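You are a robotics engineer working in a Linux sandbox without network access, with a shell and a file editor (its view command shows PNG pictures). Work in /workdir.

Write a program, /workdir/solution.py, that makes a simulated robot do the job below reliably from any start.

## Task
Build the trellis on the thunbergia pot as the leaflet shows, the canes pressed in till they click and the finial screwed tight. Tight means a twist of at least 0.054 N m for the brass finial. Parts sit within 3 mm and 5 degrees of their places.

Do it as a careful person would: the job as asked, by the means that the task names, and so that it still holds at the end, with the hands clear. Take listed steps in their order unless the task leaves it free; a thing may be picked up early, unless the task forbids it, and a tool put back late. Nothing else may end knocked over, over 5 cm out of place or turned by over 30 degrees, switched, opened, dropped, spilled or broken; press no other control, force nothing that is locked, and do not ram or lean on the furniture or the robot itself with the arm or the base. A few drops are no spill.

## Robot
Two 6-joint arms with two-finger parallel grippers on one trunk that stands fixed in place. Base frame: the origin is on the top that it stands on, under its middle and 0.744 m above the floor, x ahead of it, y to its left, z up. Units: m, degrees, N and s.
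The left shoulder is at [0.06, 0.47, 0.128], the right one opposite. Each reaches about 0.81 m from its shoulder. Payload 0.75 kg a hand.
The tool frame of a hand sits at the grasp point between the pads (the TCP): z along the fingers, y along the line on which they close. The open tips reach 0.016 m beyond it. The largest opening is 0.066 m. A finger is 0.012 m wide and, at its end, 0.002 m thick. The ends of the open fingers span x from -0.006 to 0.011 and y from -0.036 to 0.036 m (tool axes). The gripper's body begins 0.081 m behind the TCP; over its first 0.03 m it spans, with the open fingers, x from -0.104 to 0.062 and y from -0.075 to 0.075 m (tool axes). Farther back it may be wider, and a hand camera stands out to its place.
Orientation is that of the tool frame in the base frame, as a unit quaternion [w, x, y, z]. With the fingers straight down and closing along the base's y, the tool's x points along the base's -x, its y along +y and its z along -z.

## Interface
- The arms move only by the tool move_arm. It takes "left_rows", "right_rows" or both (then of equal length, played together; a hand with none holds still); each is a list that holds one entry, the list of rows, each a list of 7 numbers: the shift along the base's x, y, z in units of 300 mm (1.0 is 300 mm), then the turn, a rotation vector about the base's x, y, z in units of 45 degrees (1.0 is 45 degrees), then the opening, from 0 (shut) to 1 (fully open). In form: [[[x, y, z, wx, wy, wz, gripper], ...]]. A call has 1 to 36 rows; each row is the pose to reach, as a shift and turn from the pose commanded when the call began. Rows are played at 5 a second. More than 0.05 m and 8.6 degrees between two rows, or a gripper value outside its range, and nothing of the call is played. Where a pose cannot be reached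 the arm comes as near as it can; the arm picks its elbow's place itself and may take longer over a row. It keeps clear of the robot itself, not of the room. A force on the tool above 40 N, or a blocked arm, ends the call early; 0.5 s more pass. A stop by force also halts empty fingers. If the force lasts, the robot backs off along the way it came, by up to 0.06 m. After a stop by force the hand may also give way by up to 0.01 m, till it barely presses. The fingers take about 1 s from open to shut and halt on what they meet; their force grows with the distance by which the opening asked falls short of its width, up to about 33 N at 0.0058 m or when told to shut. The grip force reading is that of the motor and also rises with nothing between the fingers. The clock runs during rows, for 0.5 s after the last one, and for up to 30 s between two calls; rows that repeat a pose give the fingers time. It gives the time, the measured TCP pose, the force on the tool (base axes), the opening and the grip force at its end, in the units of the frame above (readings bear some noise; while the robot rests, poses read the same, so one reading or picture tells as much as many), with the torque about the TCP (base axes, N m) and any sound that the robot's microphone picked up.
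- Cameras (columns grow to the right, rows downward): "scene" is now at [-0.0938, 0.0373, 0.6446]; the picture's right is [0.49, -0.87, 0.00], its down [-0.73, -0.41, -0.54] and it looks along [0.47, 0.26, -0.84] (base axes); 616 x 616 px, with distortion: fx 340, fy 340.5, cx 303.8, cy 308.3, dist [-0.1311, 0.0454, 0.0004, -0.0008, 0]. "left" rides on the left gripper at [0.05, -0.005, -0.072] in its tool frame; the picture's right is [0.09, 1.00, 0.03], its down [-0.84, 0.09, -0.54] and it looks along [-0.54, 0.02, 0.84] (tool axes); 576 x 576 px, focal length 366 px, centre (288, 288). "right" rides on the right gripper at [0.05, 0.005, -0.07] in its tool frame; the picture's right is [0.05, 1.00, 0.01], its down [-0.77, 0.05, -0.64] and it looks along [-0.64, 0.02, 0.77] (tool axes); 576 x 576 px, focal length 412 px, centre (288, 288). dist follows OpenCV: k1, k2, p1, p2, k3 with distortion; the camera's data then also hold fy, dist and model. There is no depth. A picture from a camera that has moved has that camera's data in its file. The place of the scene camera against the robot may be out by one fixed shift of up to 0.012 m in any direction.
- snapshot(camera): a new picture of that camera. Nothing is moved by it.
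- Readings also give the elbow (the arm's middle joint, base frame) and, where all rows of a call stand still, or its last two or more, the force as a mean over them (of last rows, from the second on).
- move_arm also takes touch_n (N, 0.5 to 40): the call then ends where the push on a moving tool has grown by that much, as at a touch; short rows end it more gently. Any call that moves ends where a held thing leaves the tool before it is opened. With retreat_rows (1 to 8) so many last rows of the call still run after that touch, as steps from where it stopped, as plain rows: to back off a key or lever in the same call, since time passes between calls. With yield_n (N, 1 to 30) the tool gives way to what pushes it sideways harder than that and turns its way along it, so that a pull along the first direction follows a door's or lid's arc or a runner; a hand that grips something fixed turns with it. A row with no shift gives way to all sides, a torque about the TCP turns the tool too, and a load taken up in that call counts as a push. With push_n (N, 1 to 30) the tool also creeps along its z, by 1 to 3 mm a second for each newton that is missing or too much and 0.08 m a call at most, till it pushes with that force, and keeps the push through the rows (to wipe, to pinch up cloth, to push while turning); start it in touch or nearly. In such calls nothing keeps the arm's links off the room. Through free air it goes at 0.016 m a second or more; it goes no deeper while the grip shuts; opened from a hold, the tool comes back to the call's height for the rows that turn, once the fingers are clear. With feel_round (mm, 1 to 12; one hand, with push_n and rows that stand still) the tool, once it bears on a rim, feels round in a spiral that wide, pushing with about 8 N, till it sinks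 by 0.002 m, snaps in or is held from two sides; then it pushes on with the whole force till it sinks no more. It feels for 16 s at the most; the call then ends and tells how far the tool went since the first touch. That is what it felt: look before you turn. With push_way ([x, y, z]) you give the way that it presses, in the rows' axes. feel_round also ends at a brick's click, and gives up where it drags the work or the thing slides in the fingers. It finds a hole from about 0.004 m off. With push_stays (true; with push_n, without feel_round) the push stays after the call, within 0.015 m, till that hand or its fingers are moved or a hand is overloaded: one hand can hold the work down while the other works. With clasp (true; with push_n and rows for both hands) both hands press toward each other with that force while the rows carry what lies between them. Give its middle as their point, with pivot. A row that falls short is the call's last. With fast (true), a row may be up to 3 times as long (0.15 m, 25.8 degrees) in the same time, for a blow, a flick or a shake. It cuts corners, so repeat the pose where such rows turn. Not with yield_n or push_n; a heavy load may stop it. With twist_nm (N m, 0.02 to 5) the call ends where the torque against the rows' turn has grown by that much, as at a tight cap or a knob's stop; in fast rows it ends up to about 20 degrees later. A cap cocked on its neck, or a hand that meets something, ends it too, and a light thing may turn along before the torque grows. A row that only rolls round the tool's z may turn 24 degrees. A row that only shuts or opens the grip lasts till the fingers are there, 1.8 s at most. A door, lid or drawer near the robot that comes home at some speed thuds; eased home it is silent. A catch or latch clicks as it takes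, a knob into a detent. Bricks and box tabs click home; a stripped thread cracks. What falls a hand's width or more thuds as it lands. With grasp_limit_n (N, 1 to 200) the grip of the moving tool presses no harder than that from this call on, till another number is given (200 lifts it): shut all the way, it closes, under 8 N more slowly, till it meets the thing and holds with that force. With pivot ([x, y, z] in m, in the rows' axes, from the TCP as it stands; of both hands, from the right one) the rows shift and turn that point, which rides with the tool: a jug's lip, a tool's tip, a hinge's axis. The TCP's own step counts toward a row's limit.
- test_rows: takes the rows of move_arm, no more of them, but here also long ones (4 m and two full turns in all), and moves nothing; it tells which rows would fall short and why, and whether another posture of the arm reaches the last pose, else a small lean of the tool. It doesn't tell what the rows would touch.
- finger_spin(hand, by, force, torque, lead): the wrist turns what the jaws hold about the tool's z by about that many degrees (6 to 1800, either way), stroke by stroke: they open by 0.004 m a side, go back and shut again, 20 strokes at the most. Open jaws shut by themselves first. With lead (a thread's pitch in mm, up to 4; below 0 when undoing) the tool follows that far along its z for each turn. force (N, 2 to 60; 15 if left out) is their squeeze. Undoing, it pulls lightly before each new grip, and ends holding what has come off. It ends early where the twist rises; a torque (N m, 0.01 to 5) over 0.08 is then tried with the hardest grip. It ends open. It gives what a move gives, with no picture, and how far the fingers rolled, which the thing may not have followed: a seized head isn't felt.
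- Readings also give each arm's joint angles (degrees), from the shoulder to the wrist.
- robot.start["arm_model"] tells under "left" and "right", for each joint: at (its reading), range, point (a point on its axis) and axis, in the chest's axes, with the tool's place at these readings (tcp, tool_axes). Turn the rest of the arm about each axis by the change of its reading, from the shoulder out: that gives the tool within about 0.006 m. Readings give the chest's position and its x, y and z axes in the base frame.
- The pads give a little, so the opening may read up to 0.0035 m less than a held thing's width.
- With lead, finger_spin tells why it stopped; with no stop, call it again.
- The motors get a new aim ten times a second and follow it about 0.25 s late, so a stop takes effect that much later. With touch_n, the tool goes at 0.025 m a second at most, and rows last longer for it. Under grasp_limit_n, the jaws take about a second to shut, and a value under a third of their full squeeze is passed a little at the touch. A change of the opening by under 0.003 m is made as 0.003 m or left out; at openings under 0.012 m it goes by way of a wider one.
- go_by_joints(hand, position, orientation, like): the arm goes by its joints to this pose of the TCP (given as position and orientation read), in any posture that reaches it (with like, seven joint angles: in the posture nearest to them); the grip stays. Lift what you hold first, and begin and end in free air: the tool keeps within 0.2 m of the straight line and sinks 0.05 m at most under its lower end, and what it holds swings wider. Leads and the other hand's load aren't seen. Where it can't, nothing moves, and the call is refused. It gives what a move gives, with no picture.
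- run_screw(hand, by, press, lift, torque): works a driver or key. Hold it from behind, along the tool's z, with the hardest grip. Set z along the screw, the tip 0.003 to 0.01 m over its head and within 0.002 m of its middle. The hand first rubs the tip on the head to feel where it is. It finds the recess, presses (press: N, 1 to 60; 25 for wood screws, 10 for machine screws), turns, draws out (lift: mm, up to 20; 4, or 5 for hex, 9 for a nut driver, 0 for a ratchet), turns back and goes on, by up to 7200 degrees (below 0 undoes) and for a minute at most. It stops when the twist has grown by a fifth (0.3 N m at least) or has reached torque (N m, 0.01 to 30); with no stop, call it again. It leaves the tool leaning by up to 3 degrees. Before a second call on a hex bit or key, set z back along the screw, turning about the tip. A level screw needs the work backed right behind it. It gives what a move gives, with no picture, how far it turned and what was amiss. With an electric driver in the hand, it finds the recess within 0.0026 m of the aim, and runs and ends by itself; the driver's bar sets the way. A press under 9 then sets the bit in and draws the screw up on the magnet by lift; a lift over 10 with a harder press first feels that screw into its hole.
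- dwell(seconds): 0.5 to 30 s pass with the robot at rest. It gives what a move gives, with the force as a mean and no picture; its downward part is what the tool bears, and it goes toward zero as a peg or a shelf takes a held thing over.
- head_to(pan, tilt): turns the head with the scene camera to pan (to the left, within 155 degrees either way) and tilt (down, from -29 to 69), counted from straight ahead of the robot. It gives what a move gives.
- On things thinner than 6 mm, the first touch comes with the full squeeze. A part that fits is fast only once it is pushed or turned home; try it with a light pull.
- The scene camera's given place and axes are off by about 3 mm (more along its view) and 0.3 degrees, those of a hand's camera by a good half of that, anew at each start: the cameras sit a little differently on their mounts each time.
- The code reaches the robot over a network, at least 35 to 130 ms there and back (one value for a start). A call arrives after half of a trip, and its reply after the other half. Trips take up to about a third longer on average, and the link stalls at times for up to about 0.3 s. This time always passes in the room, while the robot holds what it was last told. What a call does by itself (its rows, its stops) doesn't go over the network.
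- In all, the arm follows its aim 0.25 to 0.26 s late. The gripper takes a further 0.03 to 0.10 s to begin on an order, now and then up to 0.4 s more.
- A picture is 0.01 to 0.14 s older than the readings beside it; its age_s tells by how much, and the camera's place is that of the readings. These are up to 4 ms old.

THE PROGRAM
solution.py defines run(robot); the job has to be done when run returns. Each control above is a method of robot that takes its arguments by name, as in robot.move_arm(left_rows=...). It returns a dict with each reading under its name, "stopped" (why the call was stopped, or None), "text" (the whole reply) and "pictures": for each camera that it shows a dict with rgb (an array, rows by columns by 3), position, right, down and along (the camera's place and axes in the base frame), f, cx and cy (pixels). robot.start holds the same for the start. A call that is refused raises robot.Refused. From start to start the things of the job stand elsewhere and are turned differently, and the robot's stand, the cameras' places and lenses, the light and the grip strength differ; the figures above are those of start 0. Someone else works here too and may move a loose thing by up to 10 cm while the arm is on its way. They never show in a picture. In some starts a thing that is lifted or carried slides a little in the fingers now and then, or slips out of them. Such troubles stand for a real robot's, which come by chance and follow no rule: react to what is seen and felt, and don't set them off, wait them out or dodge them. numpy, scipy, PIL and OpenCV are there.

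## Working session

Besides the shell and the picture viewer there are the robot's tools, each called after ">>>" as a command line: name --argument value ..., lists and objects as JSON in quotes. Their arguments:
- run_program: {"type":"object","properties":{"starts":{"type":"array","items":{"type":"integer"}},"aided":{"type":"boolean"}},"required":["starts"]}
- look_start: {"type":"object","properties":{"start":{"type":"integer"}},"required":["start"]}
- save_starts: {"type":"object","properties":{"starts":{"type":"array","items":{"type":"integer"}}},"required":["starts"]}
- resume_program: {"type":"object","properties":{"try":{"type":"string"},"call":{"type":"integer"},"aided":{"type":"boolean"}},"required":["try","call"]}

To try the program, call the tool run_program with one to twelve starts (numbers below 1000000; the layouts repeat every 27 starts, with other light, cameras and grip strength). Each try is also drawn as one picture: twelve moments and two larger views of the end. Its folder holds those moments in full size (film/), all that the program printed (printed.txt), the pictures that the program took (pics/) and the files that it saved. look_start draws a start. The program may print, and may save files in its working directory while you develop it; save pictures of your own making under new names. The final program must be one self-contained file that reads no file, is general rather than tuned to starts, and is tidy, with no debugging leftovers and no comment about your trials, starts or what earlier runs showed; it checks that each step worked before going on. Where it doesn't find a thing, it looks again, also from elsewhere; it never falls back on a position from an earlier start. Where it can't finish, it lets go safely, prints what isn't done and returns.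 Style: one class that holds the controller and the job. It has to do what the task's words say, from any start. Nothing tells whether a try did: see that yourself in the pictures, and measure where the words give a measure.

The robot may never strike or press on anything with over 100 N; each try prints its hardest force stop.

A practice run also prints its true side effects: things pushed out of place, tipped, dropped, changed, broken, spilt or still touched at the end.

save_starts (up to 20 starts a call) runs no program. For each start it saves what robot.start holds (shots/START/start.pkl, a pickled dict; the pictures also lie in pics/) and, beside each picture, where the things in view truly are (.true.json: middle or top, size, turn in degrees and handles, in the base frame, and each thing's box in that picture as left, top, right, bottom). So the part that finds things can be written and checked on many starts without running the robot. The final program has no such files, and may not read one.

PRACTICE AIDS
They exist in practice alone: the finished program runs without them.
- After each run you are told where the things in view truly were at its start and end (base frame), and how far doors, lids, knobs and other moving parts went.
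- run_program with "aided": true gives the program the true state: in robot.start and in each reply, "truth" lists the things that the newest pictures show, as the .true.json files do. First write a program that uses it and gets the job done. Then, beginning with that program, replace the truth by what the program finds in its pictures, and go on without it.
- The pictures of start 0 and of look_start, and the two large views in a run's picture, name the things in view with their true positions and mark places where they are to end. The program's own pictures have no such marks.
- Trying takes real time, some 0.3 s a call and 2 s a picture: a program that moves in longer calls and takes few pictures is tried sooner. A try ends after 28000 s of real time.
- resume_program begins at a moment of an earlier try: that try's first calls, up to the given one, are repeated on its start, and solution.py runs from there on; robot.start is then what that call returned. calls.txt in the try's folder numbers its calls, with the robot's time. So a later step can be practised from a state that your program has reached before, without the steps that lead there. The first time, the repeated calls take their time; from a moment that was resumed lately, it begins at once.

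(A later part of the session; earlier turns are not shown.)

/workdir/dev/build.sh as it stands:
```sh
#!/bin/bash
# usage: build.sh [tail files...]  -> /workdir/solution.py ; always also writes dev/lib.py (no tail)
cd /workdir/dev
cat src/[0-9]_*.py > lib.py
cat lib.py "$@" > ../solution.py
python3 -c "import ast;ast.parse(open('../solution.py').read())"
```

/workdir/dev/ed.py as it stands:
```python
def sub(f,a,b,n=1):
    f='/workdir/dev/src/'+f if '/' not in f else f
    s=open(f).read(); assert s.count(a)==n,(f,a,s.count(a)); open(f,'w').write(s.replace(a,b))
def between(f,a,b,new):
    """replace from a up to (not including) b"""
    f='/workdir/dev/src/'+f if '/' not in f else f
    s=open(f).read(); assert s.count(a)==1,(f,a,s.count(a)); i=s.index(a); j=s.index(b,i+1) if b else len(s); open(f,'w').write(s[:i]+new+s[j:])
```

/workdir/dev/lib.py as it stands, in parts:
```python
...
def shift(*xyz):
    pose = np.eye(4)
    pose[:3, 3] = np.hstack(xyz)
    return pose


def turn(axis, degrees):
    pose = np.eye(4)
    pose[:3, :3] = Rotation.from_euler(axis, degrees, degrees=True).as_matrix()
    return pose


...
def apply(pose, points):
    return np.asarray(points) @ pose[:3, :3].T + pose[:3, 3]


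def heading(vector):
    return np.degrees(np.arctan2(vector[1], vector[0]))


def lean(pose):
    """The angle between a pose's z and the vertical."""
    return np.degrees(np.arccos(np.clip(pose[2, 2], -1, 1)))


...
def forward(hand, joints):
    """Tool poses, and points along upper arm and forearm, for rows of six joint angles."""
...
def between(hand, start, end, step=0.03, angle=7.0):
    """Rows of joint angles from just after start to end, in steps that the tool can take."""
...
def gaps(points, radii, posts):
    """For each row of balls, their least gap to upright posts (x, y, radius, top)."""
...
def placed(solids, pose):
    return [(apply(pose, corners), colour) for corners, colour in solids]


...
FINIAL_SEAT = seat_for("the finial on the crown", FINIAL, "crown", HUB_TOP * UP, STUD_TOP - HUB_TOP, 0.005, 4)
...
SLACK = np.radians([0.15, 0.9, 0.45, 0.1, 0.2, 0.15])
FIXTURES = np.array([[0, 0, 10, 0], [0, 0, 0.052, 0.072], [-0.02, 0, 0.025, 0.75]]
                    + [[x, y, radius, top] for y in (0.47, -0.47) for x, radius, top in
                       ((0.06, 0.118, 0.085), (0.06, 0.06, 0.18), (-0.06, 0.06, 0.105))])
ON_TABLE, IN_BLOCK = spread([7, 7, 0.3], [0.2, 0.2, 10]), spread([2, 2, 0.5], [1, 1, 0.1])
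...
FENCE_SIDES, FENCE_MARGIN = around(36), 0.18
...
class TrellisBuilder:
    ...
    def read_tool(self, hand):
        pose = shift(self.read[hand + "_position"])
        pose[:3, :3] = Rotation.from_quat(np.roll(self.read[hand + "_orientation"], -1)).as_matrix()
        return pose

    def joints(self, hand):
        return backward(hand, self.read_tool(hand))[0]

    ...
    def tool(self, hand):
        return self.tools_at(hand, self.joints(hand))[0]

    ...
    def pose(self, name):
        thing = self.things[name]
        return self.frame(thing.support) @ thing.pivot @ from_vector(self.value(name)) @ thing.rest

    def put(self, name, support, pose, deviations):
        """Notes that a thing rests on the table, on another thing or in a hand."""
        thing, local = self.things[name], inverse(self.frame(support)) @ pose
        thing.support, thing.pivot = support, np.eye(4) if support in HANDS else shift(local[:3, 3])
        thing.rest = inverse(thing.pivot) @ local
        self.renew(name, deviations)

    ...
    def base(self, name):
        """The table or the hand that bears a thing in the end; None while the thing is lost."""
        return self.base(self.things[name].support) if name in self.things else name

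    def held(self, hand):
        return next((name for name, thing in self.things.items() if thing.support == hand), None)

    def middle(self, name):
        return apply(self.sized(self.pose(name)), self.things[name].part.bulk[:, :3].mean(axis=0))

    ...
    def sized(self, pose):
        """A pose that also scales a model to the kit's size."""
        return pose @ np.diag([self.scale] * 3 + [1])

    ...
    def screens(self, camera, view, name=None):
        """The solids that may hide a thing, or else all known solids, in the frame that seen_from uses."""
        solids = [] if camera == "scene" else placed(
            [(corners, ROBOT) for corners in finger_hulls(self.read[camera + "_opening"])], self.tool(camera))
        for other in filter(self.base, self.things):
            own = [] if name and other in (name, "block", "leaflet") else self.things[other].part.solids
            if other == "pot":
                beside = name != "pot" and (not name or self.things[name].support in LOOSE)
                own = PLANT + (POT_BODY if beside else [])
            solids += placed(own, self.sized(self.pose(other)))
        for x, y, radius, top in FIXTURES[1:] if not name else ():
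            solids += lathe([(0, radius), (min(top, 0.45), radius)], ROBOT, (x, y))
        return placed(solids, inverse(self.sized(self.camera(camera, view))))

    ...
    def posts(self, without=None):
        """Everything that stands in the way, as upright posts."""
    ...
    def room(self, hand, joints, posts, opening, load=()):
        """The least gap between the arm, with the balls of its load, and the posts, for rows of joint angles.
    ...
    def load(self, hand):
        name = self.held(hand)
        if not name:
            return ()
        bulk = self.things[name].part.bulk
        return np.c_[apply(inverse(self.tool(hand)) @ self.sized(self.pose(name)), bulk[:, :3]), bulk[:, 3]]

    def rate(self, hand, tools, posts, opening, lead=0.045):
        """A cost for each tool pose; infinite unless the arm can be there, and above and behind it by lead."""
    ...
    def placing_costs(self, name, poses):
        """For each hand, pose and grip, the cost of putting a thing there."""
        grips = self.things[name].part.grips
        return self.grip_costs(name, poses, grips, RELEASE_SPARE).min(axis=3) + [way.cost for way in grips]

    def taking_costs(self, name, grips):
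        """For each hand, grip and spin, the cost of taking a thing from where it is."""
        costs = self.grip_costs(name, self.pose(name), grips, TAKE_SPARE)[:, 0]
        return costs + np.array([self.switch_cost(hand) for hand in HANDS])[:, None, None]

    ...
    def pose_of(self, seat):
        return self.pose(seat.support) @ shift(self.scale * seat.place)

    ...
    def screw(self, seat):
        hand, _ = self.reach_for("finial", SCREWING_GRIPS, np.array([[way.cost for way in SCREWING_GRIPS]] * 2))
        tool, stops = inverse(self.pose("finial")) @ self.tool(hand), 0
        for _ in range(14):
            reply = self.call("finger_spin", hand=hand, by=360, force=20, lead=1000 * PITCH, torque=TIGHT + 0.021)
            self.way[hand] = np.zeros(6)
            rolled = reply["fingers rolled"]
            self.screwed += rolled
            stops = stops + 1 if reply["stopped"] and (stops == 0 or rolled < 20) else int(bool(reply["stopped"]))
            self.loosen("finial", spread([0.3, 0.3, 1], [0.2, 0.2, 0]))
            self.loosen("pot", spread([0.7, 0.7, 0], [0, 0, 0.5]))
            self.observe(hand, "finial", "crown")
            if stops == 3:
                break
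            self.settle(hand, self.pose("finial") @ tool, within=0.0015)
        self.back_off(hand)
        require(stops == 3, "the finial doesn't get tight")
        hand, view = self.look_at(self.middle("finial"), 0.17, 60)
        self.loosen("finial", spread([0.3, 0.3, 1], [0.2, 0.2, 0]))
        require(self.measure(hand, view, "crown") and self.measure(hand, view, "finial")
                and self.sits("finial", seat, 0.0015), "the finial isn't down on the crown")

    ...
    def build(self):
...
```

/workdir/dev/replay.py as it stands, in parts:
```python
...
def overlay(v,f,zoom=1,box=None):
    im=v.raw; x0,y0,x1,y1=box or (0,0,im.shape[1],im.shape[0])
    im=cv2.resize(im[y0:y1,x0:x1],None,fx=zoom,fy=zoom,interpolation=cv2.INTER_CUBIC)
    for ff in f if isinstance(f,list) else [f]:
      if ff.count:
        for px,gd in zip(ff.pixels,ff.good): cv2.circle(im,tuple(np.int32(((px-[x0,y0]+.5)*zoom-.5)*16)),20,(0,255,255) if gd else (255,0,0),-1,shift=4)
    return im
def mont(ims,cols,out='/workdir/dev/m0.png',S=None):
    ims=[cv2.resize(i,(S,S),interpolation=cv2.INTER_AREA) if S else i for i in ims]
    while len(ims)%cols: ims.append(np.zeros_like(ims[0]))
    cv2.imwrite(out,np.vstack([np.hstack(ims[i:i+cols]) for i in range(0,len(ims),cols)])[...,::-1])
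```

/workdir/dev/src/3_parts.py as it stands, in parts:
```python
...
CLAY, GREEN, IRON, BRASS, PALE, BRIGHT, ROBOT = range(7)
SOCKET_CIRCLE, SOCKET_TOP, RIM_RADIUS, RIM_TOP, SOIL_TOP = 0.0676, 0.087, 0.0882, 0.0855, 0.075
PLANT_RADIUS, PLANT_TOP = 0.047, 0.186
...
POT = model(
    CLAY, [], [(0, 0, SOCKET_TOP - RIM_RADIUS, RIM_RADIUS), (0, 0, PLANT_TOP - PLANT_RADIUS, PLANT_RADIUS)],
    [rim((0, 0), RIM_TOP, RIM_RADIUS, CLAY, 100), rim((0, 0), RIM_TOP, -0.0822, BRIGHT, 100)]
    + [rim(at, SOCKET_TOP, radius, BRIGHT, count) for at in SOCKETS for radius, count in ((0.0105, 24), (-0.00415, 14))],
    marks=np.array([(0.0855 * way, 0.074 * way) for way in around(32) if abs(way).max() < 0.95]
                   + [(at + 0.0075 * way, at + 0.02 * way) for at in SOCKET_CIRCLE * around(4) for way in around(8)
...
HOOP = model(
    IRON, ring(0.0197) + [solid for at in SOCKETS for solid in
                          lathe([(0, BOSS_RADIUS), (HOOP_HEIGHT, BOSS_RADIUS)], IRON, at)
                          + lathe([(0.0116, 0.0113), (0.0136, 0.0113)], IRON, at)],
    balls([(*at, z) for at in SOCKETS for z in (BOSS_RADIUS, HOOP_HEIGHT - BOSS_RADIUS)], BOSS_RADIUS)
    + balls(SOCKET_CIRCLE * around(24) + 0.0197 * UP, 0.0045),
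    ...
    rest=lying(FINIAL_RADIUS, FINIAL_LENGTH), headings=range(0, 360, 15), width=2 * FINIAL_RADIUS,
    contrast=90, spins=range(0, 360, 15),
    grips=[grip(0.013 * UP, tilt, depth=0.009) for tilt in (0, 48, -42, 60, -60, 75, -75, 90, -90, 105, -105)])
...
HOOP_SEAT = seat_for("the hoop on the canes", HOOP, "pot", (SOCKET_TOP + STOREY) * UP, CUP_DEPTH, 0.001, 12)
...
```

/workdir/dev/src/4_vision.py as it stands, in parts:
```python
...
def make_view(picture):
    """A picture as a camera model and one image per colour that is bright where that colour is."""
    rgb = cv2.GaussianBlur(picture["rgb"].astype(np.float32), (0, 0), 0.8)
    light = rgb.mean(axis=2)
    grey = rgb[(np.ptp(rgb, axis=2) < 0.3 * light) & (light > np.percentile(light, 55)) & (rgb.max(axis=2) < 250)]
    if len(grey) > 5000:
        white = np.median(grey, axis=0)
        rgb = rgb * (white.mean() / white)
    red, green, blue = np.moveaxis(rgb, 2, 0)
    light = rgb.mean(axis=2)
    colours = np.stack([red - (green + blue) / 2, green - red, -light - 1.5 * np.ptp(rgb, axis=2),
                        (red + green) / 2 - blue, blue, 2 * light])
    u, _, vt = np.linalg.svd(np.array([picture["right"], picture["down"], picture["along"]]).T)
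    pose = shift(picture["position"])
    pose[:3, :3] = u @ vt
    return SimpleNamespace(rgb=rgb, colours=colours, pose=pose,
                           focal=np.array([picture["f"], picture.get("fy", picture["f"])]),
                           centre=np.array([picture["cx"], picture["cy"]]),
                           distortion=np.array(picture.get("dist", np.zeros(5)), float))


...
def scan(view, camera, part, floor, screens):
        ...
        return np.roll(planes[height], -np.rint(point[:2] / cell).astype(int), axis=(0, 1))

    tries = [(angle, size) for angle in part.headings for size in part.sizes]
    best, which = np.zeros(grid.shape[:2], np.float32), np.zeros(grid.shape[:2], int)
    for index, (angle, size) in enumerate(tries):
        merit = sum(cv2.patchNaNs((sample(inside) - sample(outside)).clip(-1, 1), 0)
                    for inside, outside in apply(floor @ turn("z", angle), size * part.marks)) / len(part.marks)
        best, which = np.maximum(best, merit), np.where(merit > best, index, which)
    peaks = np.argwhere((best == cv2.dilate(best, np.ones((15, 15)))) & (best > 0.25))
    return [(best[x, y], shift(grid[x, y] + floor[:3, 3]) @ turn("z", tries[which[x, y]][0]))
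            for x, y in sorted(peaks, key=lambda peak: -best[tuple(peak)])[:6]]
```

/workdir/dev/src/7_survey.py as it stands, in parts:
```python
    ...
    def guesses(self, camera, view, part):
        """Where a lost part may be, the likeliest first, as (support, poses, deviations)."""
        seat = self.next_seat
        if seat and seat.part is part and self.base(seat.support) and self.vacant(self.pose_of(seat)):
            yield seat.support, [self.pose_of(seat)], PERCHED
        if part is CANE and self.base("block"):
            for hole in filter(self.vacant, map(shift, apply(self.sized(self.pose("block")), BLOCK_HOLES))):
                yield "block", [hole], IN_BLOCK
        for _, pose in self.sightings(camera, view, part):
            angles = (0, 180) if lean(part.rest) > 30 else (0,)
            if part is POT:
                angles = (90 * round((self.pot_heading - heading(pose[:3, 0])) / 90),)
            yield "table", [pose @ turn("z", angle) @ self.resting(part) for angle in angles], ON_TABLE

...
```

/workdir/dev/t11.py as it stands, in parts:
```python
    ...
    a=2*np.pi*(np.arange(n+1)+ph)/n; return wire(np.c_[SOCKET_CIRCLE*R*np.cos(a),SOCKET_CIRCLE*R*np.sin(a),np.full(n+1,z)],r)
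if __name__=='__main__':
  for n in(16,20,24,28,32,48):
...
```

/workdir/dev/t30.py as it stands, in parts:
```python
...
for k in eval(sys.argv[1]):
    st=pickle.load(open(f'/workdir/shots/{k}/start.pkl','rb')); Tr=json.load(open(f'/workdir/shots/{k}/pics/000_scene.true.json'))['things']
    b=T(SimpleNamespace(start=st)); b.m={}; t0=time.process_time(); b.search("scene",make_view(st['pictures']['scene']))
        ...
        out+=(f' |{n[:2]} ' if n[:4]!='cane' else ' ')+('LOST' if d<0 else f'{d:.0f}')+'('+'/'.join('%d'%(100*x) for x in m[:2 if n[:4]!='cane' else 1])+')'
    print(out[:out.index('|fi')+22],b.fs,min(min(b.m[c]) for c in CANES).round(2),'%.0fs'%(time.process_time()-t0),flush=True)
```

View /workdir/dev/m0.png

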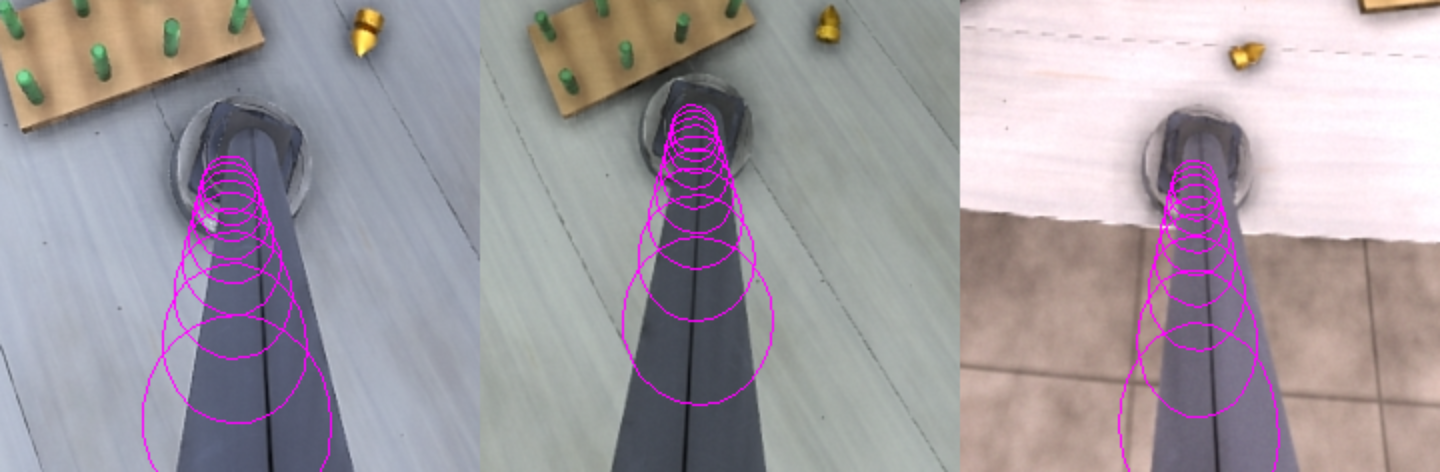

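```bash
cd /workdir/dev; python3 - <<'E'
from ed import *
sub('5_estimate.py','''[0, 0, 0.052, 0.072], [-0.02, 0, 0.025, 0.75]]
''','''[0, 0, 0.052, 0.072]] + [[0.015 - top / 4, 0, 0.024, top] for top in np.arange(0.1, 0.8, 0.08)]
''')
between('5_estimate.py','        for x, y, radius, top in FIXTURES[1:]','        return placed(solids','')
sub('4_vision.py','(best > 0.25)','(best > 0.4)')
E
./build.sh; (OMP_NUM_THREADS=1 python3 t30.py "range(0,47,2)" > o0.txt 2>&1 & OMP_NUM_THREADS=1 python3 t30.py "range(1,47,2)" > o1.txt 2>&1; wait; sort -n o0.txt o1.txt | cut -c1-110)
cat > mock.py <<'E'
"""kinematic mock: plans the whole job on a layout with perfect knowledge"""
import sys,pickle,json,time
from lib import *
np.set_printoptions(suppress=True,precision=2,linewidth=200)
class Robot:
    class Refused(Exception): pass
class M(TrellisBuilder):
    def call(s,control,**a):
        s.read=dict(s.read,text='',stopped=None); s.ncalls+=1
        if control=='finger_spin': s.read.update({'stopped':'the twist at the wrist rose to the torque asked for','fingers rolled':0}); s.screwed=2100; s.put('finial','crown',s.pose_of(FINIAL_SEAT),np.zeros(6))
        return s.read
    def set_tool(s,hand,q):
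        t=forward(hand,q)[0][0]; s.read=dict(s.read); s.read[hand+'_position']=t[:3,3]; s.read[hand+'_orientation']=np.roll(Rotation.from_matrix(t[:3,:3]).as_quat(),1)
    def follow(s,hand,w,*a,**k):
        if len(w): s.set_tool(hand,w[-1])
        if s.opening[hand]>0: s.read[hand+'_opening']=s.opening[hand]
    def route(s,hand,goal):
        w=super().route(hand,goal); path=np.vstack([between(hand,a,b,.015) for a,b in zip([s.joints(hand)]+w,w)])
        r=s.room(hand,path,s.posts(),max(s.opening[hand],s.read[hand+'_opening']),s.load(hand))
        if r.min()<0.003: s.out.append('[ROUTE %.0f at %d/%d]'%(r.min()*1e3,r.argmin(),len(r)))
        return w
    def set_opening(s,hand,o,*a,**k): s.opening[hand]=o; s.read[hand+'_opening']=max(o,s.grasp); s.grasp=0
    def reach_for(s,name,grips,onward):
        h,hold=super().reach_for(name,grips,onward); s.grasp=s.scale*s.things[name].part.width
        s.out.append('%s:%s%.0f(%.1f)'%(name[:2],h[0].upper(),180-lean(s.tool(h)),s.rate(h,s.tool(h)[None],s.posts(name),s.opening[h])[0])); return h,hold
    def push(s,hand,force,*a,**k):
        n=s.held(hand)
        s.out.append(('>%.0f(%.1f)'%(180-lean(s.tool(hand)),s.rate(hand,s.tool(hand)[None],s.posts(),s.read[hand+'_opening']+.008)[0])) if n else 'p%s%.0f'%(hand[0].upper(),180-lean(s.tool(hand))))
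        s.clicks+=not n
    def look(s,c): return None
    def measure(s,c,v,n): return True if v is None else super().measure(c,v,n)
    def observe(s,*a): pass
    def search(s,c,v):
        if v is None: return
        super().search(c,v)
        if not s.base('leaflet'): s.put('leaflet','table',shift(.54,.37,s.table),np.zeros(6))
        if s.rng:
            for n in ('pot','block','crown','hoop','finial'):
                for _ in range(20 if s.rng.random()<.4 else 0):
                    a=s.rng.random()*6.28; d=shift(np.array([np.cos(a),np.sin(a),0])*s.rng.uniform(.03,.1)); p=d@s.pose(n)
                    b=s.things[n].part.bulk; sup=s.things[n].support; s.things[n].support=None; po=s.posts()[1:]; s.things[n].support=sup
                    if gaps(apply(s.sized(p),b[:,:3])[None]*[1,1,0],b[:,3],po)[0]>.01 and p[0,3]>-.1:
                        s.put(n,'table',p,ON_TABLE); s.extent=np.maximum(s.extent,FENCE_SIDES@s.middle(n)); s.out.append('moved-'+n); break
    def find(s,c,v,*a): return True if v is None else super().find(c,v,*a)
def make(k,seed=0):
    r=Robot(); r.start=pickle.load(open(f'/workdir/shots/{k}/start.pkl','rb')); b=M(r); b.out=[]; b.ncalls=0; b.grasp=0; b.rng=np.random.default_rng(seed*100+k) if seed else None
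    return b
if __name__=='__main__':
  for k in eval(sys.argv[1]):
    b=make(k,int(sys.argv[2]) if sys.argv[2:] else 0); t0=time.process_time(); b.build()
    print(k,' '.join(b.out).replace(' >','>'),'%.0fs'%(time.process_time()-t0),flush=True)
E
OMP_NUM_THREADS=1 timeout 500 python3 mock.py "[0,5]"
```

```text
 0 sc -0.001 |po 7(100) |bl 7(85) L |cr 8(93) |ho 7(88) |fi 6(100/71) 7(100) 8 [(0.98, [0.08, 0.31])] 0.97 4s
 1 sc -0.008 |po 7(100) |bl 0(87) L |cr 5(98) |ho 6(91) |fi 3(100/47) 7(100) 8 [(1.0, [0.15, -0.07]), (1.0, [0
 2 sc +0.017 |po 12(99) |bl 12(94) L |cr 16(95) |ho 14(86) |fi 13(69) 12(100) 11( [(0.96, [0.34, -0.02])] 1.0 
 3 sc +0.012 |po 4(98) |bl 8(92) L |cr 5(98) |ho 7(86) |fi 5(70/48) 8(100) 8( [(0.98, [0.14, -0.1])] 1.0 4s
 4 sc +0.003 |po 8(99) |bl 8(92) L |cr 8(86) |ho 8(89) |fi 6(100/56) 9(100) 9 [(1.0, [0.03, -0.14])] 1.0 4s
 5 sc -0.002 |po 10(98) |bl 7(92) - |cr 11(93) |ho 11(87) |fi 8(100/72) 9(100) 8 [(0.84, [0.4, -0.18])] 1.0 4s
 6 sc +0.004 |po 10(97) |bl 11(91) L |cr 10(93) |ho 11(83) |fi 9(92/57) 10(97) 10 [(0.88, [0.09, 0.3])] 0.97 4
 7 sc +0.008 |po 10(97) |bl 12(90) - |cr 8(90) |ho 11(82) |fi 12(92/75) 12(100)  [(1.0, [0.32, -0.09])] 1.0 4s
 8 sc +0.005 |po 11(99) |bl 10(93) L |cr 10(96) |ho 11(88) |fi 8(97/53) 10(100) 1 [(1.0, [0.11, -0.09])] 1.0 4
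 9 sc +0.006 |po 8(96) |bl 9(77) L |cr 7(90) |ho 6(87) |fi 10(93/56) 9(100) 9 [(1.0, [0.08, -0.12])] 0.97 4s
10 sc +0.000 |po 8(100) |bl 0(98) L |cr 9(91) |ho 7(81) |fi 8(96/62) 11(100) 1 [(0.98, [0.37, 0.04])] 1.0 4s
11 sc +0.009 |po 14(98) |bl 0(91) L |cr 16(97) |ho 15(89) |fi 7(97/50) 12(100) 1 [(1.0, [-0.1, 0.09]), (1.0, [
12 sc +0.005 |po 7(99) |bl 7(89) L |cr 6(94) |ho 7(83) |fi 12(97/81) 8(91) 7( [(1.0, [0.21, -0.28])] 0.91 4s
13 sc +0.010 |po 14(99) |bl 14(80) L |cr 16(94) |ho 16(87) |fi 8(94/47) 14(100) 1 [(1.0, [-0.05, 0.08]), (1.0,
14 sc -0.003 |po 6(95) |bl 11(93) - |cr 2(98) |ho 4(81) |fi 11(100/60) 9(100)  [(1.0, [0.13, -0.04]), (1.0, [0
15 sc +0.009 |po 12(100) |bl 9(91) L |cr 15(92) |ho 14(82) |fi 15(90/55) 9(100) 9 [(1.0, [0.34, 0.0])] 0.95 4s
16 sc +0.004 |po 11(100) |bl 9(94) - |cr 12(91/65) |ho 12(88) |fi 11(100/57) 10(97)  [(1.0, [0.02, 0.1]), (1.0
17 sc +0.002 |po 1(99) |bl 0(93) L |cr 2(93/69) |ho 3(86) |fi 4(93/57) 1(100) 2( [(1.0, [0.13, -0.11])] 1.0 4s
18 sc -0.004 |po 6(97) |bl 0(94) L |cr 7(91) |ho 4(86) |fi 13(83/63) 8(100) 8 [(0.9, [0.17, -0.06])] 1.0 4s
19 sc -0.011 |po 7(99) |bl 7(87) - |cr 4(92) |ho 7(88) |fi 3(96/66) 6(100) 7( [(0.99, [0.42, -0.15])] 0.98 4s
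20 sc +0.006 |po 8(99) |bl 9(91) L |cr 8(97) |ho 7(89) |fi 14(91/48) 10(95) 9 [(1.0, [-0.05, 0.06]), (1.0, [-0
21 sc +0.003 |po 7(96) |bl 7(89) L |cr 7(93/76) |ho 9(87) |fi 5(93/52) 7(100) 7( [(1.0, [0.02, 0.22])] 0.97 4s
22 sc +0.000 |po 8(97) |bl 9(93) L |cr 8(93/72) |ho 9(88) |fi 9(94/52) 8(100) 9( [(0.99, [0.25, 0.1])] 1.0 4s
23 sc +0.004 |po 15(99) |bl 15(80) - |cr 17(94) |ho 15(94) |fi 16(88/62) 14(100)  [(0.79, [0.37, -0.22])] 0.98
24 sc +0.004 |po 8(99) |bl 8(86) L |cr 10(97) |ho 8(91) |fi 11(96/69) 7(100) 7 [(0.98, [0.33, -0.1])] 1.0 4s
25 sc +0.008 |po 10(99) |bl 0(93) L |cr 8(92) |ho 10(87) |fi 11(94/46) 10(100)  [(1.0, [0.14, -0.06]), (1.0, [
26 sc -0.001 |po 5(97) |bl 0(90) L |cr 4(96) |ho 3(81) |fi 6(100/72) 4(97) 5( [(0.86, [0.35, 0.09])] 0.97 4s
27 sc -0.003 |po 17(96) |bl 0(88) L |cr 16(95) |ho 16(87) |fi 17(88/57) 16(100)  [(0.97, [0.09, 0.31])] 0.97 4
28 sc -0.004 |po 11(99) |bl 0(92) L |cr 13(90) |ho 13(89) |fi 14(94/60) 10(97) 1 [(1.0, [0.14, -0.07])] 0.97 4
29 sc +0.001 |po 7(100) |bl 0(92) L |cr 4(97) |ho 6(86) |fi 11(81/66) 8(97) 8( [(1.0, [0.34, -0.01]), (1.0, [0
30 sc +0.005 |po 12(97) |bl 0(93) L |cr 12(96) |ho 13(88) |fi LOST(61/54) 10(100 [(0.98, [0.14, -0.09])] 0.97 
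31 sc +0.001 |po 7(99) |bl 9(91) L |cr 7(91) |ho 6(85) |fi 11(96/61) 8(100) 9 [(0.95, [0.05, -0.14])] 1.0 4s
32 sc -0.005 |po 14(96) |bl 14(91) L |cr LOST(72/62) |ho 14(87) |fi 20(90/62) 14(100)  [(0.91, [0.38, -0.19])]
33 sc +0.004 |po 16(97) |bl 16(89) L |cr 17(96) |ho 18(85) |fi 16(85/57) 15(100)  [(0.91, [0.1, 0.31])] 0.97 4
34 sc +0.005 |po 11(99) |bl 7(90) L |cr 14(88) |ho 14(86) |fi 7(84/79) 8(100) 8( [(0.97, [0.32, -0.07])] 0.97 
35 sc +0.006 |po 7(99) |bl 7(91) L |cr 6(95) |ho 8(88) |fi 7(91/50) 8(100) 7( [(1.0, [0.11, -0.09])] 1.0 3s
36 sc +0.003 |po 14(97) |bl 16(83) L |cr 13(81/69) |ho 11(83) |fi 9(100/56) 15(100)  [(1.0, [0.09, -0.11]), (1
37 sc +0.002 |po 12(98) |bl 0(98) L |cr 12(96) |ho 13(76) |fi 12(85/72) 15(100)  [(0.97, [0.36, 0.03])] 1.0 3s
38 sc +0.010 |po 7(96) |bl 9(94) L |cr 9(92) |ho 6(86) |fi 9(100/64) 10(100)  [(1.0, [-0.11, 0.08]), (1.0, [-0
39 sc +0.007 |po 7(100) |bl 5(87) L |cr 8(97) |ho 8(94) |fi 7(97/70) 4(97) 5(9 [(0.99, [0.22, -0.27])] 0.91 4s
40 sc +0.021 |po 7(98) |bl 0(92) L |cr 13(98) |ho 11(83) |fi 2(97/53) 9(100) 8( [(1.0, [-0.06, 0.08])] 1.0 4s
41 sc +0.009 |po 9(96) |bl 9(90) - |cr 11(87) |ho 9(87) |fi 9(92/62) 9(97) 9(1 [(1.0, [0.13, -0.03])] 0.97 3s
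42 sc +0.008 |po 13(100) |bl 12(84) - |cr 16(84) |ho LOST(57) |fi 15(97/48) 13(100)  [(0.89, [0.35, -0.0])] 0.
43 sc -0.002 |po 12(100) |bl 12(83) - |cr 14(87) |ho LOST(61/37) |fi 11(97/48) 11(100)  [(0.95, [0.02, 0.08])]
44 sc +0.006 |po 13(97) |bl 0(92) L |cr 13(98) |ho 13(84) |fi 8(73/67) 12(100) 1 [(1.0, [0.13, -0.1]), (1.0, [
45 sc -0.010 |po 8(99) |bl 0(92) L |cr 9(97) |ho 11(89) |fi 6(88/72) 7(100) 8( [(1.0, [0.17, -0.07]), (1.0, [0
46 sc +0.004 |po 11(95) |bl 11(72) L |cr 11(97) |ho 10(85) |fi 11(95/83) 13(100)  [(0.86, [0.44, -0.16])] 1.0 
Setback with the hoop on the canes: no hand gets at the hoop
Setback with the hoop on the canes: no hand gets at the hoop
Setback with the hoop on the canes: no hand gets at the hoop
Setback with the hoop on the canes: no hand gets at the hoop
Setback with the hoop on the canes: no hand gets at the hoop
Setback with the hoop on the canes: no hand gets at the hoop
Setback with the hoop on the canes: no hand gets at the hoop
Not done: the hoop on the canes; the first cane in the hoop; the second cane in the hoop; the third cane in the hoop; the fourth cane in the hoop; the crown on the canes; the finial on the crown
0 [ROUTE -104 at 0/18] ca:L20(0.1)>20(0.9) pL0 ca:L10(0.1)>10(0.4) pL0 ca:L10(0.1)>10(0.4) pL0 ca:L10(0.1)>10(0.4) pL0 12s
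Setback with the hoop on the canes: no hand gets at the hoop
Setback with the hoop on the canes: no hand gets at the hoop
Setback with the hoop on the canes: no hand gets at the hoop
Setback with the hoop on the canes: no hand gets at the hoop
Setback with the hoop on the canes: no hand gets at the hoop
Setback with the hoop on the canes: no hand gets at the hoop
Setback with the hoop on the canes: no hand gets at the hoop
Not done: the hoop on the canes; the first cane in the hoop; the second cane in the hoop; the third cane in the hoop; the fourth cane in the hoop; the crown on the canes; the finial on the crown
5 ca:R20(0.1)>20(1.1) pR20 ca:L20(0.2)>20(0.3) pL0 ca:L20(0.2)>20(0.4) pL0 ca:R10(0.1)>10(0.4) pR0 9s
```

```bash
cd /workdir/dev; cat > t31.py <<'E'
from mock import *
b=make(0); b.search("scene", make_view(b.robot.start["pictures"]["scene"]))
print(b.placing_costs('hoop',b.pose_of(HOOP_SEAT))[:,0]); print(b.taking_costs('hoop',HOOP.grips).min(axis=2))
from replay import overlay,mont
class T(TrellisBuilder):
    def match(s,*a):
        f=super().match(*a); s.m.setdefault(a[2],[]).append(f); return f
ims=[]
for k,n in ((30,'finial'),(2,'finial'),(44,'finial'),(32,'crown'),(42,'hoop'),(43,'hoop'),(46,'block'),(37,'hoop')):
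    st=pickle.load(open(f'/workdir/shots/{k}/start.pkl','rb')); b=T(SimpleNamespace(start=st)); b.m={}; v=make_view(st['pictures']['scene']); v.raw=st['pictures']['scene']['rgb']; b.search("scene",v)
    f=max(b.m[n],key=lambda f:f.merit); c=f.pixels.mean(0).astype(int); r=20 if n=='finial' else 80 if n=='block' else 50
    ims.append(overlay(v,f,200/r,(c[0]-r,c[1]-r,c[0]+r,c[1]+r)))
mont(ims,4,S=400)
E
python3 t31.py
```

```text
[[inf inf inf inf inf inf]
 [inf inf inf inf inf inf]]
[[1.53 1.53 1.42 1.43 1.28 1.28]
 [ inf  inf  inf  inf  inf  inf]]
```

View /workdir/dev/m0.png

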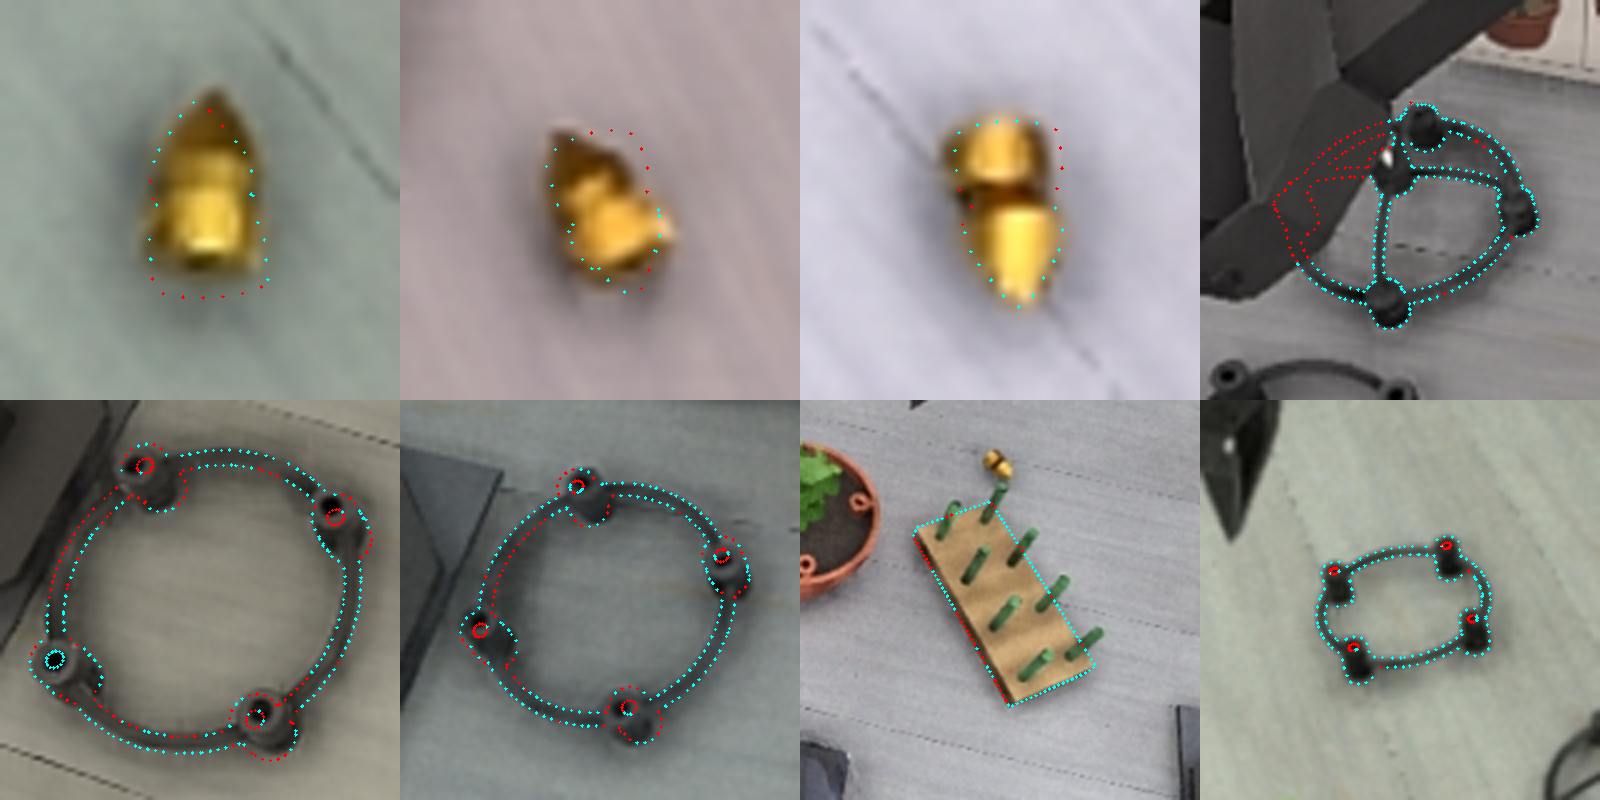

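```bash
cd /workdir/dev; python3 - <<'E'
from ed import *
sub('4_vision.py','''(red + green) / 2 - blue, blue''','''10 * ((red + green) / 2 - blue) / np.sqrt(2 * light + 20), blue''')
sub('3_parts.py','contrast=90','contrast=55')
sub('3_parts.py','''    CLAY, [], [(0, 0, SOCKET_TOP - RIM_RADIUS, RIM_RADIUS), (0, 0, PLANT_TOP - PLANT_RADIUS, PLANT_RADIUS)],''',
'''    CLAY, [], [(0, 0, top - radius, radius) for radius, top in
               ((RIM_RADIUS, SOCKET_TOP), (PLANT_RADIUS, 0.15), (0.034, PLANT_TOP))],''')
sub('7_survey.py','''            angles = (0, 180) if lean(part.rest) > 30 else (0,)
            if part is POT:
                angles = (90 * round((self.pot_heading - heading(pose[:3, 0])) / 90),)
''','''            angles = (0, -20, 20, 160, 180, 200) if lean(part.rest) > 30 else (0, -5, 5)
            if part is POT:
                pose = pose @ turn("z", 90 * round((self.pot_heading - heading(pose[:3, 0])) / 90))
''')
sub('/workdir/dev/t30.py',"+22],b.fs,","+15],b.fs[0][0],")
E
./build.sh; (OMP_NUM_THREADS=1 python3 t30.py "range(0,47,2)" > o0.txt 2>&1 & OMP_NUM_THREADS=1 python3 t30.py "range(1,47,2)" > o1.txt 2>&1; wait; sort -n o0.txt o1.txt | grep -E "LOST|\([0-7][0-9]?[/)]" | cut -c1-130)
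(OMP_NUM_THREADS=1 timeout 500 python3 mock.py "range(0,27,2)" > o0.txt 2>&1 & OMP_NUM_THREADS=1 timeout 500 python3 mock.py "range(1,27,2)" > o1.txt 2>&1; wait; cat o0.txt o1.txt | uniq | cut -c1-420)
```

```text
32 sc -0.003 |po 13(96) |bl 13(92) L |cr LOST(72/65) |ho 12(87/83) |fi 19(100/77)  0.99 1.0 4s
37 sc +0.005 |po 11(98) |bl 0(98/97) L |cr 12(96) |ho 11(77/75) |fi 10(96/79) 1 0.98 1.0 4s
Setback with the hoop on the canes: no hand gets at the hoop
Not done: the hoop on the canes; the first cane in the hoop; the second cane in the hoop; the third cane in the hoop; the fourth cane in the hoop; the crown on the canes; the finial on the crown
0 [ROUTE -104 at 0/18] ca:L0(0.1)>0(0.3) pL0 ca:L1(0.0)>0(0.3) pL0 ca:L0(0.0)>0(0.3) pL0 ca:L0(0.1)>0(0.3) pL0 13s
Setback with the hoop on the canes: no hand gets at the hoop
Not done: the hoop on the canes; the first cane in the hoop; the second cane in the hoop; the third cane in the hoop; the fourth cane in the hoop; the crown on the canes; the finial on the crown
2 [ROUTE -61 at 0/9] ca:L1(0.1)>0(0.3) pL0 ca:L1(0.1)>0(0.3) pL0 ca:L0(0.1)>0(0.2) pL0 ca:L1(0.1)>0(0.2) pL0 12s
Setback with the hoop on the canes: no hand gets at the hoop
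Not done: the hoop on the canes; the first cane in the hoop; the second cane in the hoop; the third cane in the hoop; the fourth cane in the hoop; the crown on the canes; the finial on the crown
4 ca:L0(0.1)>0(0.2) pL0 ca:L0(0.0)>0(0.3) pL0 ca:L0(0.1)>0(0.3) pL0 ca:L0(0.1)>0(0.2) pL0 10s
Setback with the hoop on the canes: no hand gets at the hoop
Not done: the hoop on the canes; the first cane in the hoop; the second cane in the hoop; the third cane in the hoop; the fourth cane in the hoop; the crown on the canes; the finial on the crown
6 ca:L0(0.1)>0(0.3) pL0 ca:L1(0.0)>0(0.4) pL0 ca:L0(0.1)>0(0.4) pL0 ca:L1(0.1)>0(0.3) pL0 12s
Setback with the hoop on the canes: no hand gets at the hoop
Not done: the hoop on the canes; the first cane in the hoop; the second cane in the hoop; the third cane in the hoop; the fourth cane in the hoop; the crown on the canes; the finial on the crown
8 [ROUTE -50 at 0/9] ca:L0(0.1)>0(0.3) pL0 ca:L0(0.0)>0(0.3) pL0 ca:L0(0.0)>0(0.4) pL0 ca:L0(0.1)>0(0.4) pL0 10s
Setback with the hoop on the canes: no hand gets at the hoop
Not done: the hoop on the canes; the first cane in the hoop; the second cane in the hoop; the third cane in the hoop; the fourth cane in the hoop; the crown on the canes; the finial on the crown
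10 [ROUTE -82 at 0/9] ca:L1(0.1)>0(0.3) pL0 ca:L1(0.0)>0(0.3) pL0 ca:L0(0.1)>0(0.3) pL0 ca:L1(0.0)>0(0.3) pL0 11s
Setback with the hoop on the canes: no hand gets at the hoop
Not done: the hoop on the canes; the first cane in the hoop; the second cane in the hoop; the third cane in the hoop; the fourth cane in the hoop; the crown on the canes; the finial on the crown
12 [ROUTE -98 at 0/18] ca:R0(0.1)>0(1.2) pR10 ca:R0(0.1)>0(1.0) pR10 ca:R0(0.1)>0(0.3) pR0 ca:R1(0.1)>0(0.3) pR0 10s
Setback with the hoop on the canes: no hand gets at the hoop
Not done: the hoop on the canes; the first cane in the hoop; the second cane in the hoop; the third cane in the hoop; the fourth cane in the hoop; the crown on the canes; the finial on the crown
14 ca:L30(0.6)>30(0.8) pL0 ca:L30(0.6)>30(0.7) pL0 ca:R20(0.0)>20(1.1) pR20 ca:R10(0.1)>10(0.9) pR10 8s
Setback with the hoop on the canes: no hand gets at the hoop
Not done: the hoop on the canes; the first cane in the hoop; the second cane in the hoop; the third cane in the hoop; the fourth cane in the hoop; the crown on the canes; the finial on the crown
16 ca:L0(0.1)>0(0.3) pL0 ca:L1(0.2)>0(0.3) pL0 ca:L10(0.2)>10(0.3) pL0 ca:R10(0.1)>10(0.4) pR10 9s
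Setback with the hoop on the canes: no hand gets at the hoop
Not done: the hoop on the canes; the first cane in the hoop; the second cane in the hoop; the third cane in the hoop; the fourth cane in the hoop; the crown on the canes; the finial on the crown
18 [ROUTE -86 at 0/11] ca:L0(0.1)>0(0.2) pL0 ca:L0(0.0)>0(0.2) pL0 ca:L0(0.0)>0(0.3) pL0 ca:L0(0.1)>0(0.3) pL0 10s
Setback with the hoop on the canes: no hand gets at the hoop
Not done: the hoop on the canes; the first cane in the hoop; the second cane in the hoop; the third cane in the hoop; the fourth cane in the hoop; the crown on the canes; the finial on the crown
20 [ROUTE -65 at 0/9] ca:L0(0.1)>0(0.4) pL0 ca:L0(0.0)>0(0.3) pL0 ca:L0(0.1)>0(0.3) pL0 ca:L0(0.1)>0(0.7) pL0 13s
Setback with the hoop on the canes: no hand gets at the hoop
Not done: the hoop on the canes; the first cane in the hoop; the second cane in the hoop; the third cane in the hoop; the fourth cane in the hoop; the crown on the canes; the finial on the crown
22 [ROUTE -104 at 0/18] ca:L1(0.1)>0(0.3) pL0 ca:L1(0.0)>0(0.3) pL0 ca:L1(0.1)>0(0.3) pL0 ca:L1(0.1)>0(0.4) pL0 16s
Setback with the hoop on the canes: no hand gets at the hoop
Not done: the hoop on the canes; the first cane in the hoop; the second cane in the hoop; the third cane in the hoop; the fourth cane in the hoop; the crown on the canes; the finial on the crown
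24 ca:L10(0.0) [ROUTE 0 at 81/85]>10(1.2) pL10 ca:L0(0.0)>0(0.3) pL0 ca:L1(0.1)>0(0.4) pL0 ca:L0(0.0)>0(0.6) pL0 11s
Setback with the hoop on the canes: no hand gets at the hoop
Not done: the hoop on the canes; the first cane in the hoop; the second cane in the hoop; the third cane in the hoop; the fourth cane in the hoop; the crown on the canes; the finial on the crown
26 [ROUTE -84 at 0/9] ca:L1(0.1)>0(0.2) pL0 ca:L0(0.0)>0(0.3) pL0 ca:L1(0.1)>0(0.3) pL0 ca:L1(0.0)>0(0.2) pL0 10s
Setback with the hoop on the canes: no hand gets at the hoop
Not done: the hoop on the canes; the first cane in the hoop; the second cane in the hoop; the third cane in the hoop; the fourth cane in the hoop; the crown on the canes; the finial on the crown
1 [ROUTE -84 at 0/9] ca:L0(0.1)>0(0.3) pL0 ca:L0(0.1)>0(0.3) pL0 ca:L1(0.1)>0(0.3) pL0 ca:L1(0.1)>0(0.3) pL0 11s
Setback with the hoop on the canes: no hand gets at the hoop
Not done: the hoop on the canes; the first cane in the hoop; the second cane in the hoop; the third cane in the hoop; the fourth cane in the hoop; the crown on the canes; the finial on the crown
3 [ROUTE -86 at 0/11] ca:L0(0.1)>0(0.3) pL0 ca:L0(0.0)>0(0.3) pL0 ca:L0(0.1)>0(0.5) pL0 ca:L1(0.1)>0(0.3) pL0 12s
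Setback with the hoop on the canes: no hand gets at the hoop
Not done: the hoop on the canes; the first cane in the hoop; the second cane in the hoop; the third cane in the hoop; the fourth cane in the hoop; the crown on the canes; the finial on the crown
5 ca:R20(0.1)>20(1.0) pR20 ca:L20(0.2)>20(0.3) pL0 ca:L20(0.2)>20(0.4) pL0 ca:R0(0.1)>0(0.4) pR0 9s
Setback with the hoop on the canes: no hand gets at the hoop
Not done: the hoop on the canes; the first cane in the hoop; the second cane in the hoop; the third cane in the hoop; the fourth cane in the hoop; the crown on the canes; the finial on the crown
7 [ROUTE -53 at 0/12] ca:L20(0.6)>20(0.4) pL0 ca:L20(0.6)>20(0.5) pL0 ca:R0(0.1)>0(0.4) pR0 ca:R0(0.1)>0(0.4) pR0 10s
Setback with the hoop on the canes: no hand gets at the hoop
Not done: the hoop on the canes; the first cane in the hoop; the second cane in the hoop; the third cane in the hoop; the fourth cane in the hoop; the crown on the canes; the finial on the crown
9 ca:L0(0.6)>0(0.8) pL0 ca:L10(0.2)>10(0.3) pL0 ca:L10(0.6)>10(0.3) pL0 ca:R0(0.1)>0(0.4) pR0 10s
Setback with the hoop on the canes: no hand gets at the hoop
Not done: the hoop on the canes; the first cane in the hoop; the second cane in the hoop; the third cane in the hoop; the fourth cane in the hoop; the crown on the canes; the finial on the crown
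11 [ROUTE -86 at 0/11] ca:L0(0.1)>0(0.3) pL0 ca:L0(0.1)>0(0.3) pL0 ca:L0(0.1)>0(0.3) pL0 ca:L0(0.0)>0(0.3) pL0 12s
Setback with the hoop on the canes: no hand gets at the hoop
Not done: the hoop on the canes; the first cane in the hoop; the second cane in the hoop; the third cane in the hoop; the fourth cane in the hoop; the crown on the canes; the finial on the crown
13 [ROUTE -44 at 0/9] ca:L0(0.1)>0(0.3) pL0 ca:L0(0.0)>0(0.3) pL0 ca:L1(0.1)>0(0.3) pL0 ca:L1(0.1)>0(0.3) pL0 10s
Setback with the hoop on the canes: no hand gets at the hoop
Not done: the hoop on the canes; the first cane in the hoop; the second cane in the hoop; the third cane in the hoop; the fourth cane in the hoop; the crown on the canes; the finial on the crown
15 ca:L10(0.2)>10(0.3) pL0 ca:L10(0.2)>10(0.3) pL0 ca:R0(0.1)>0(0.4) pR0 ca:R1(0.1)>0(0.4) pR0 9s
Setback with the hoop on the canes: no hand gets at the hoop
Not done: the hoop on the canes; the first cane in the hoop; the second cane in the hoop; the third cane in the hoop; the fourth cane in the hoop; the crown on the canes; the finial on the crown
17 [ROUTE -119 at 0/11] ca:L0(0.1)>0(0.3) pL0 ca:L0(0.1)>0(0.3) pL0 ca:L0(0.1)>0(0.3) pL0 ca:L0(0.0)>0(0.3) pL0 9s
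Setback with the hoop on the canes: no hand gets at the hoop
Not done: the hoop on the canes; the first cane in the hoop; the second cane in the hoop; the third cane in the hoop; the fourth cane in the hoop; the crown on the canes; the finial on the crown
19 ca:L20(0.2)>20(0.4) pL0 ca:L20(0.3)>20(0.5) pL0 ca:R0(0.1)>0(0.7) pR0 ca:R0(0.0)>0(0.5) pR0 9s
Setback with the hoop on the canes: no hand gets at the hoop
Not done: the hoop on the canes; the first cane in the hoop; the second cane in the hoop; the third cane in the hoop; the fourth cane in the hoop; the crown on the canes; the finial on the crown
21 ca:L1(0.1)>0(0.3) pL0 ca:L0(0.1)>0(0.3) pL0 ca:L0(0.1)>0(0.3) pL0 ca:L1(0.1)>0(0.3) pL0 12s
Setback with the hoop on the canes: no hand gets at the hoop
Not done: the hoop on the canes; the first cane in the hoop; the second cane in the hoop; the third cane in the hoop; the fourth cane in the hoop; the crown on the canes; the finial on the crown
23 ca:L0(0.5)>0(0.3) pL0 ca:L10(0.2)>10(0.3) pL0 ca:R0(0.1)>0(0.4) pR0 ca:R10(0.0)>10(0.4) pR10 10s
Setback with the hoop on the canes: no hand gets at the hoop
Not done: the hoop on the canes; the first cane in the hoop; the second cane in the hoop; the third cane in the hoop; the fourth cane in the hoop; the crown on the canes; the finial on the crown
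25 [ROUTE -84 at 0/9] ca:L0(0.1)>0(0.3) pL0 ca:L0(0.1)>0(0.3) pL0 ca:L0(0.1)>0(0.3) pL0 ca:L1(0.1)>0(0.3) pL0 11s
```

```bash
cd /workdir/dev; python3 - <<'E'
from ed import *
sub('3_parts.py','(0.034, PLANT_TOP)','(0.027, PLANT_TOP)')
sub('/workdir/dev/mock.py',"if r.min()<0.003:","if r.min()<0.003 and r.argmin()>0:")
sub('/workdir/dev/mock.py',"t0=time.process_time(); b.build()","t0=time.process_time()\n    import io,contextlib; o=io.StringIO()\n    with contextlib.redirect_stdout(o): b.build()\n    b.out+=sorted({l[-50:] for l in o.getvalue().split('\\n') if l.startswith('Setb')})")
sub('/workdir/dev/mock.py',"print(k,' '.join(b.out).replace(' >','>'),","import re; print(k,re.sub(r'ca:(.)(\\d)\\d?\\(0\\..\\)>\\d+\\(0\\..\\) p.\\d+ ',r'\\1',' '.join(b.out).replace(' >','>')),")
E
./build.sh; OMP_NUM_THREADS=1 timeout 500 python3 mock.py "[0]"
```

```text
0 LLLLho:L0(0.7)>0(1.2) LLLLcr:L10(0.1)>10(0.1) fi:L15(1.5)>15(1.6) fi:L48(0.9)>42(0.5) fi:L0(0.9) 14s
```

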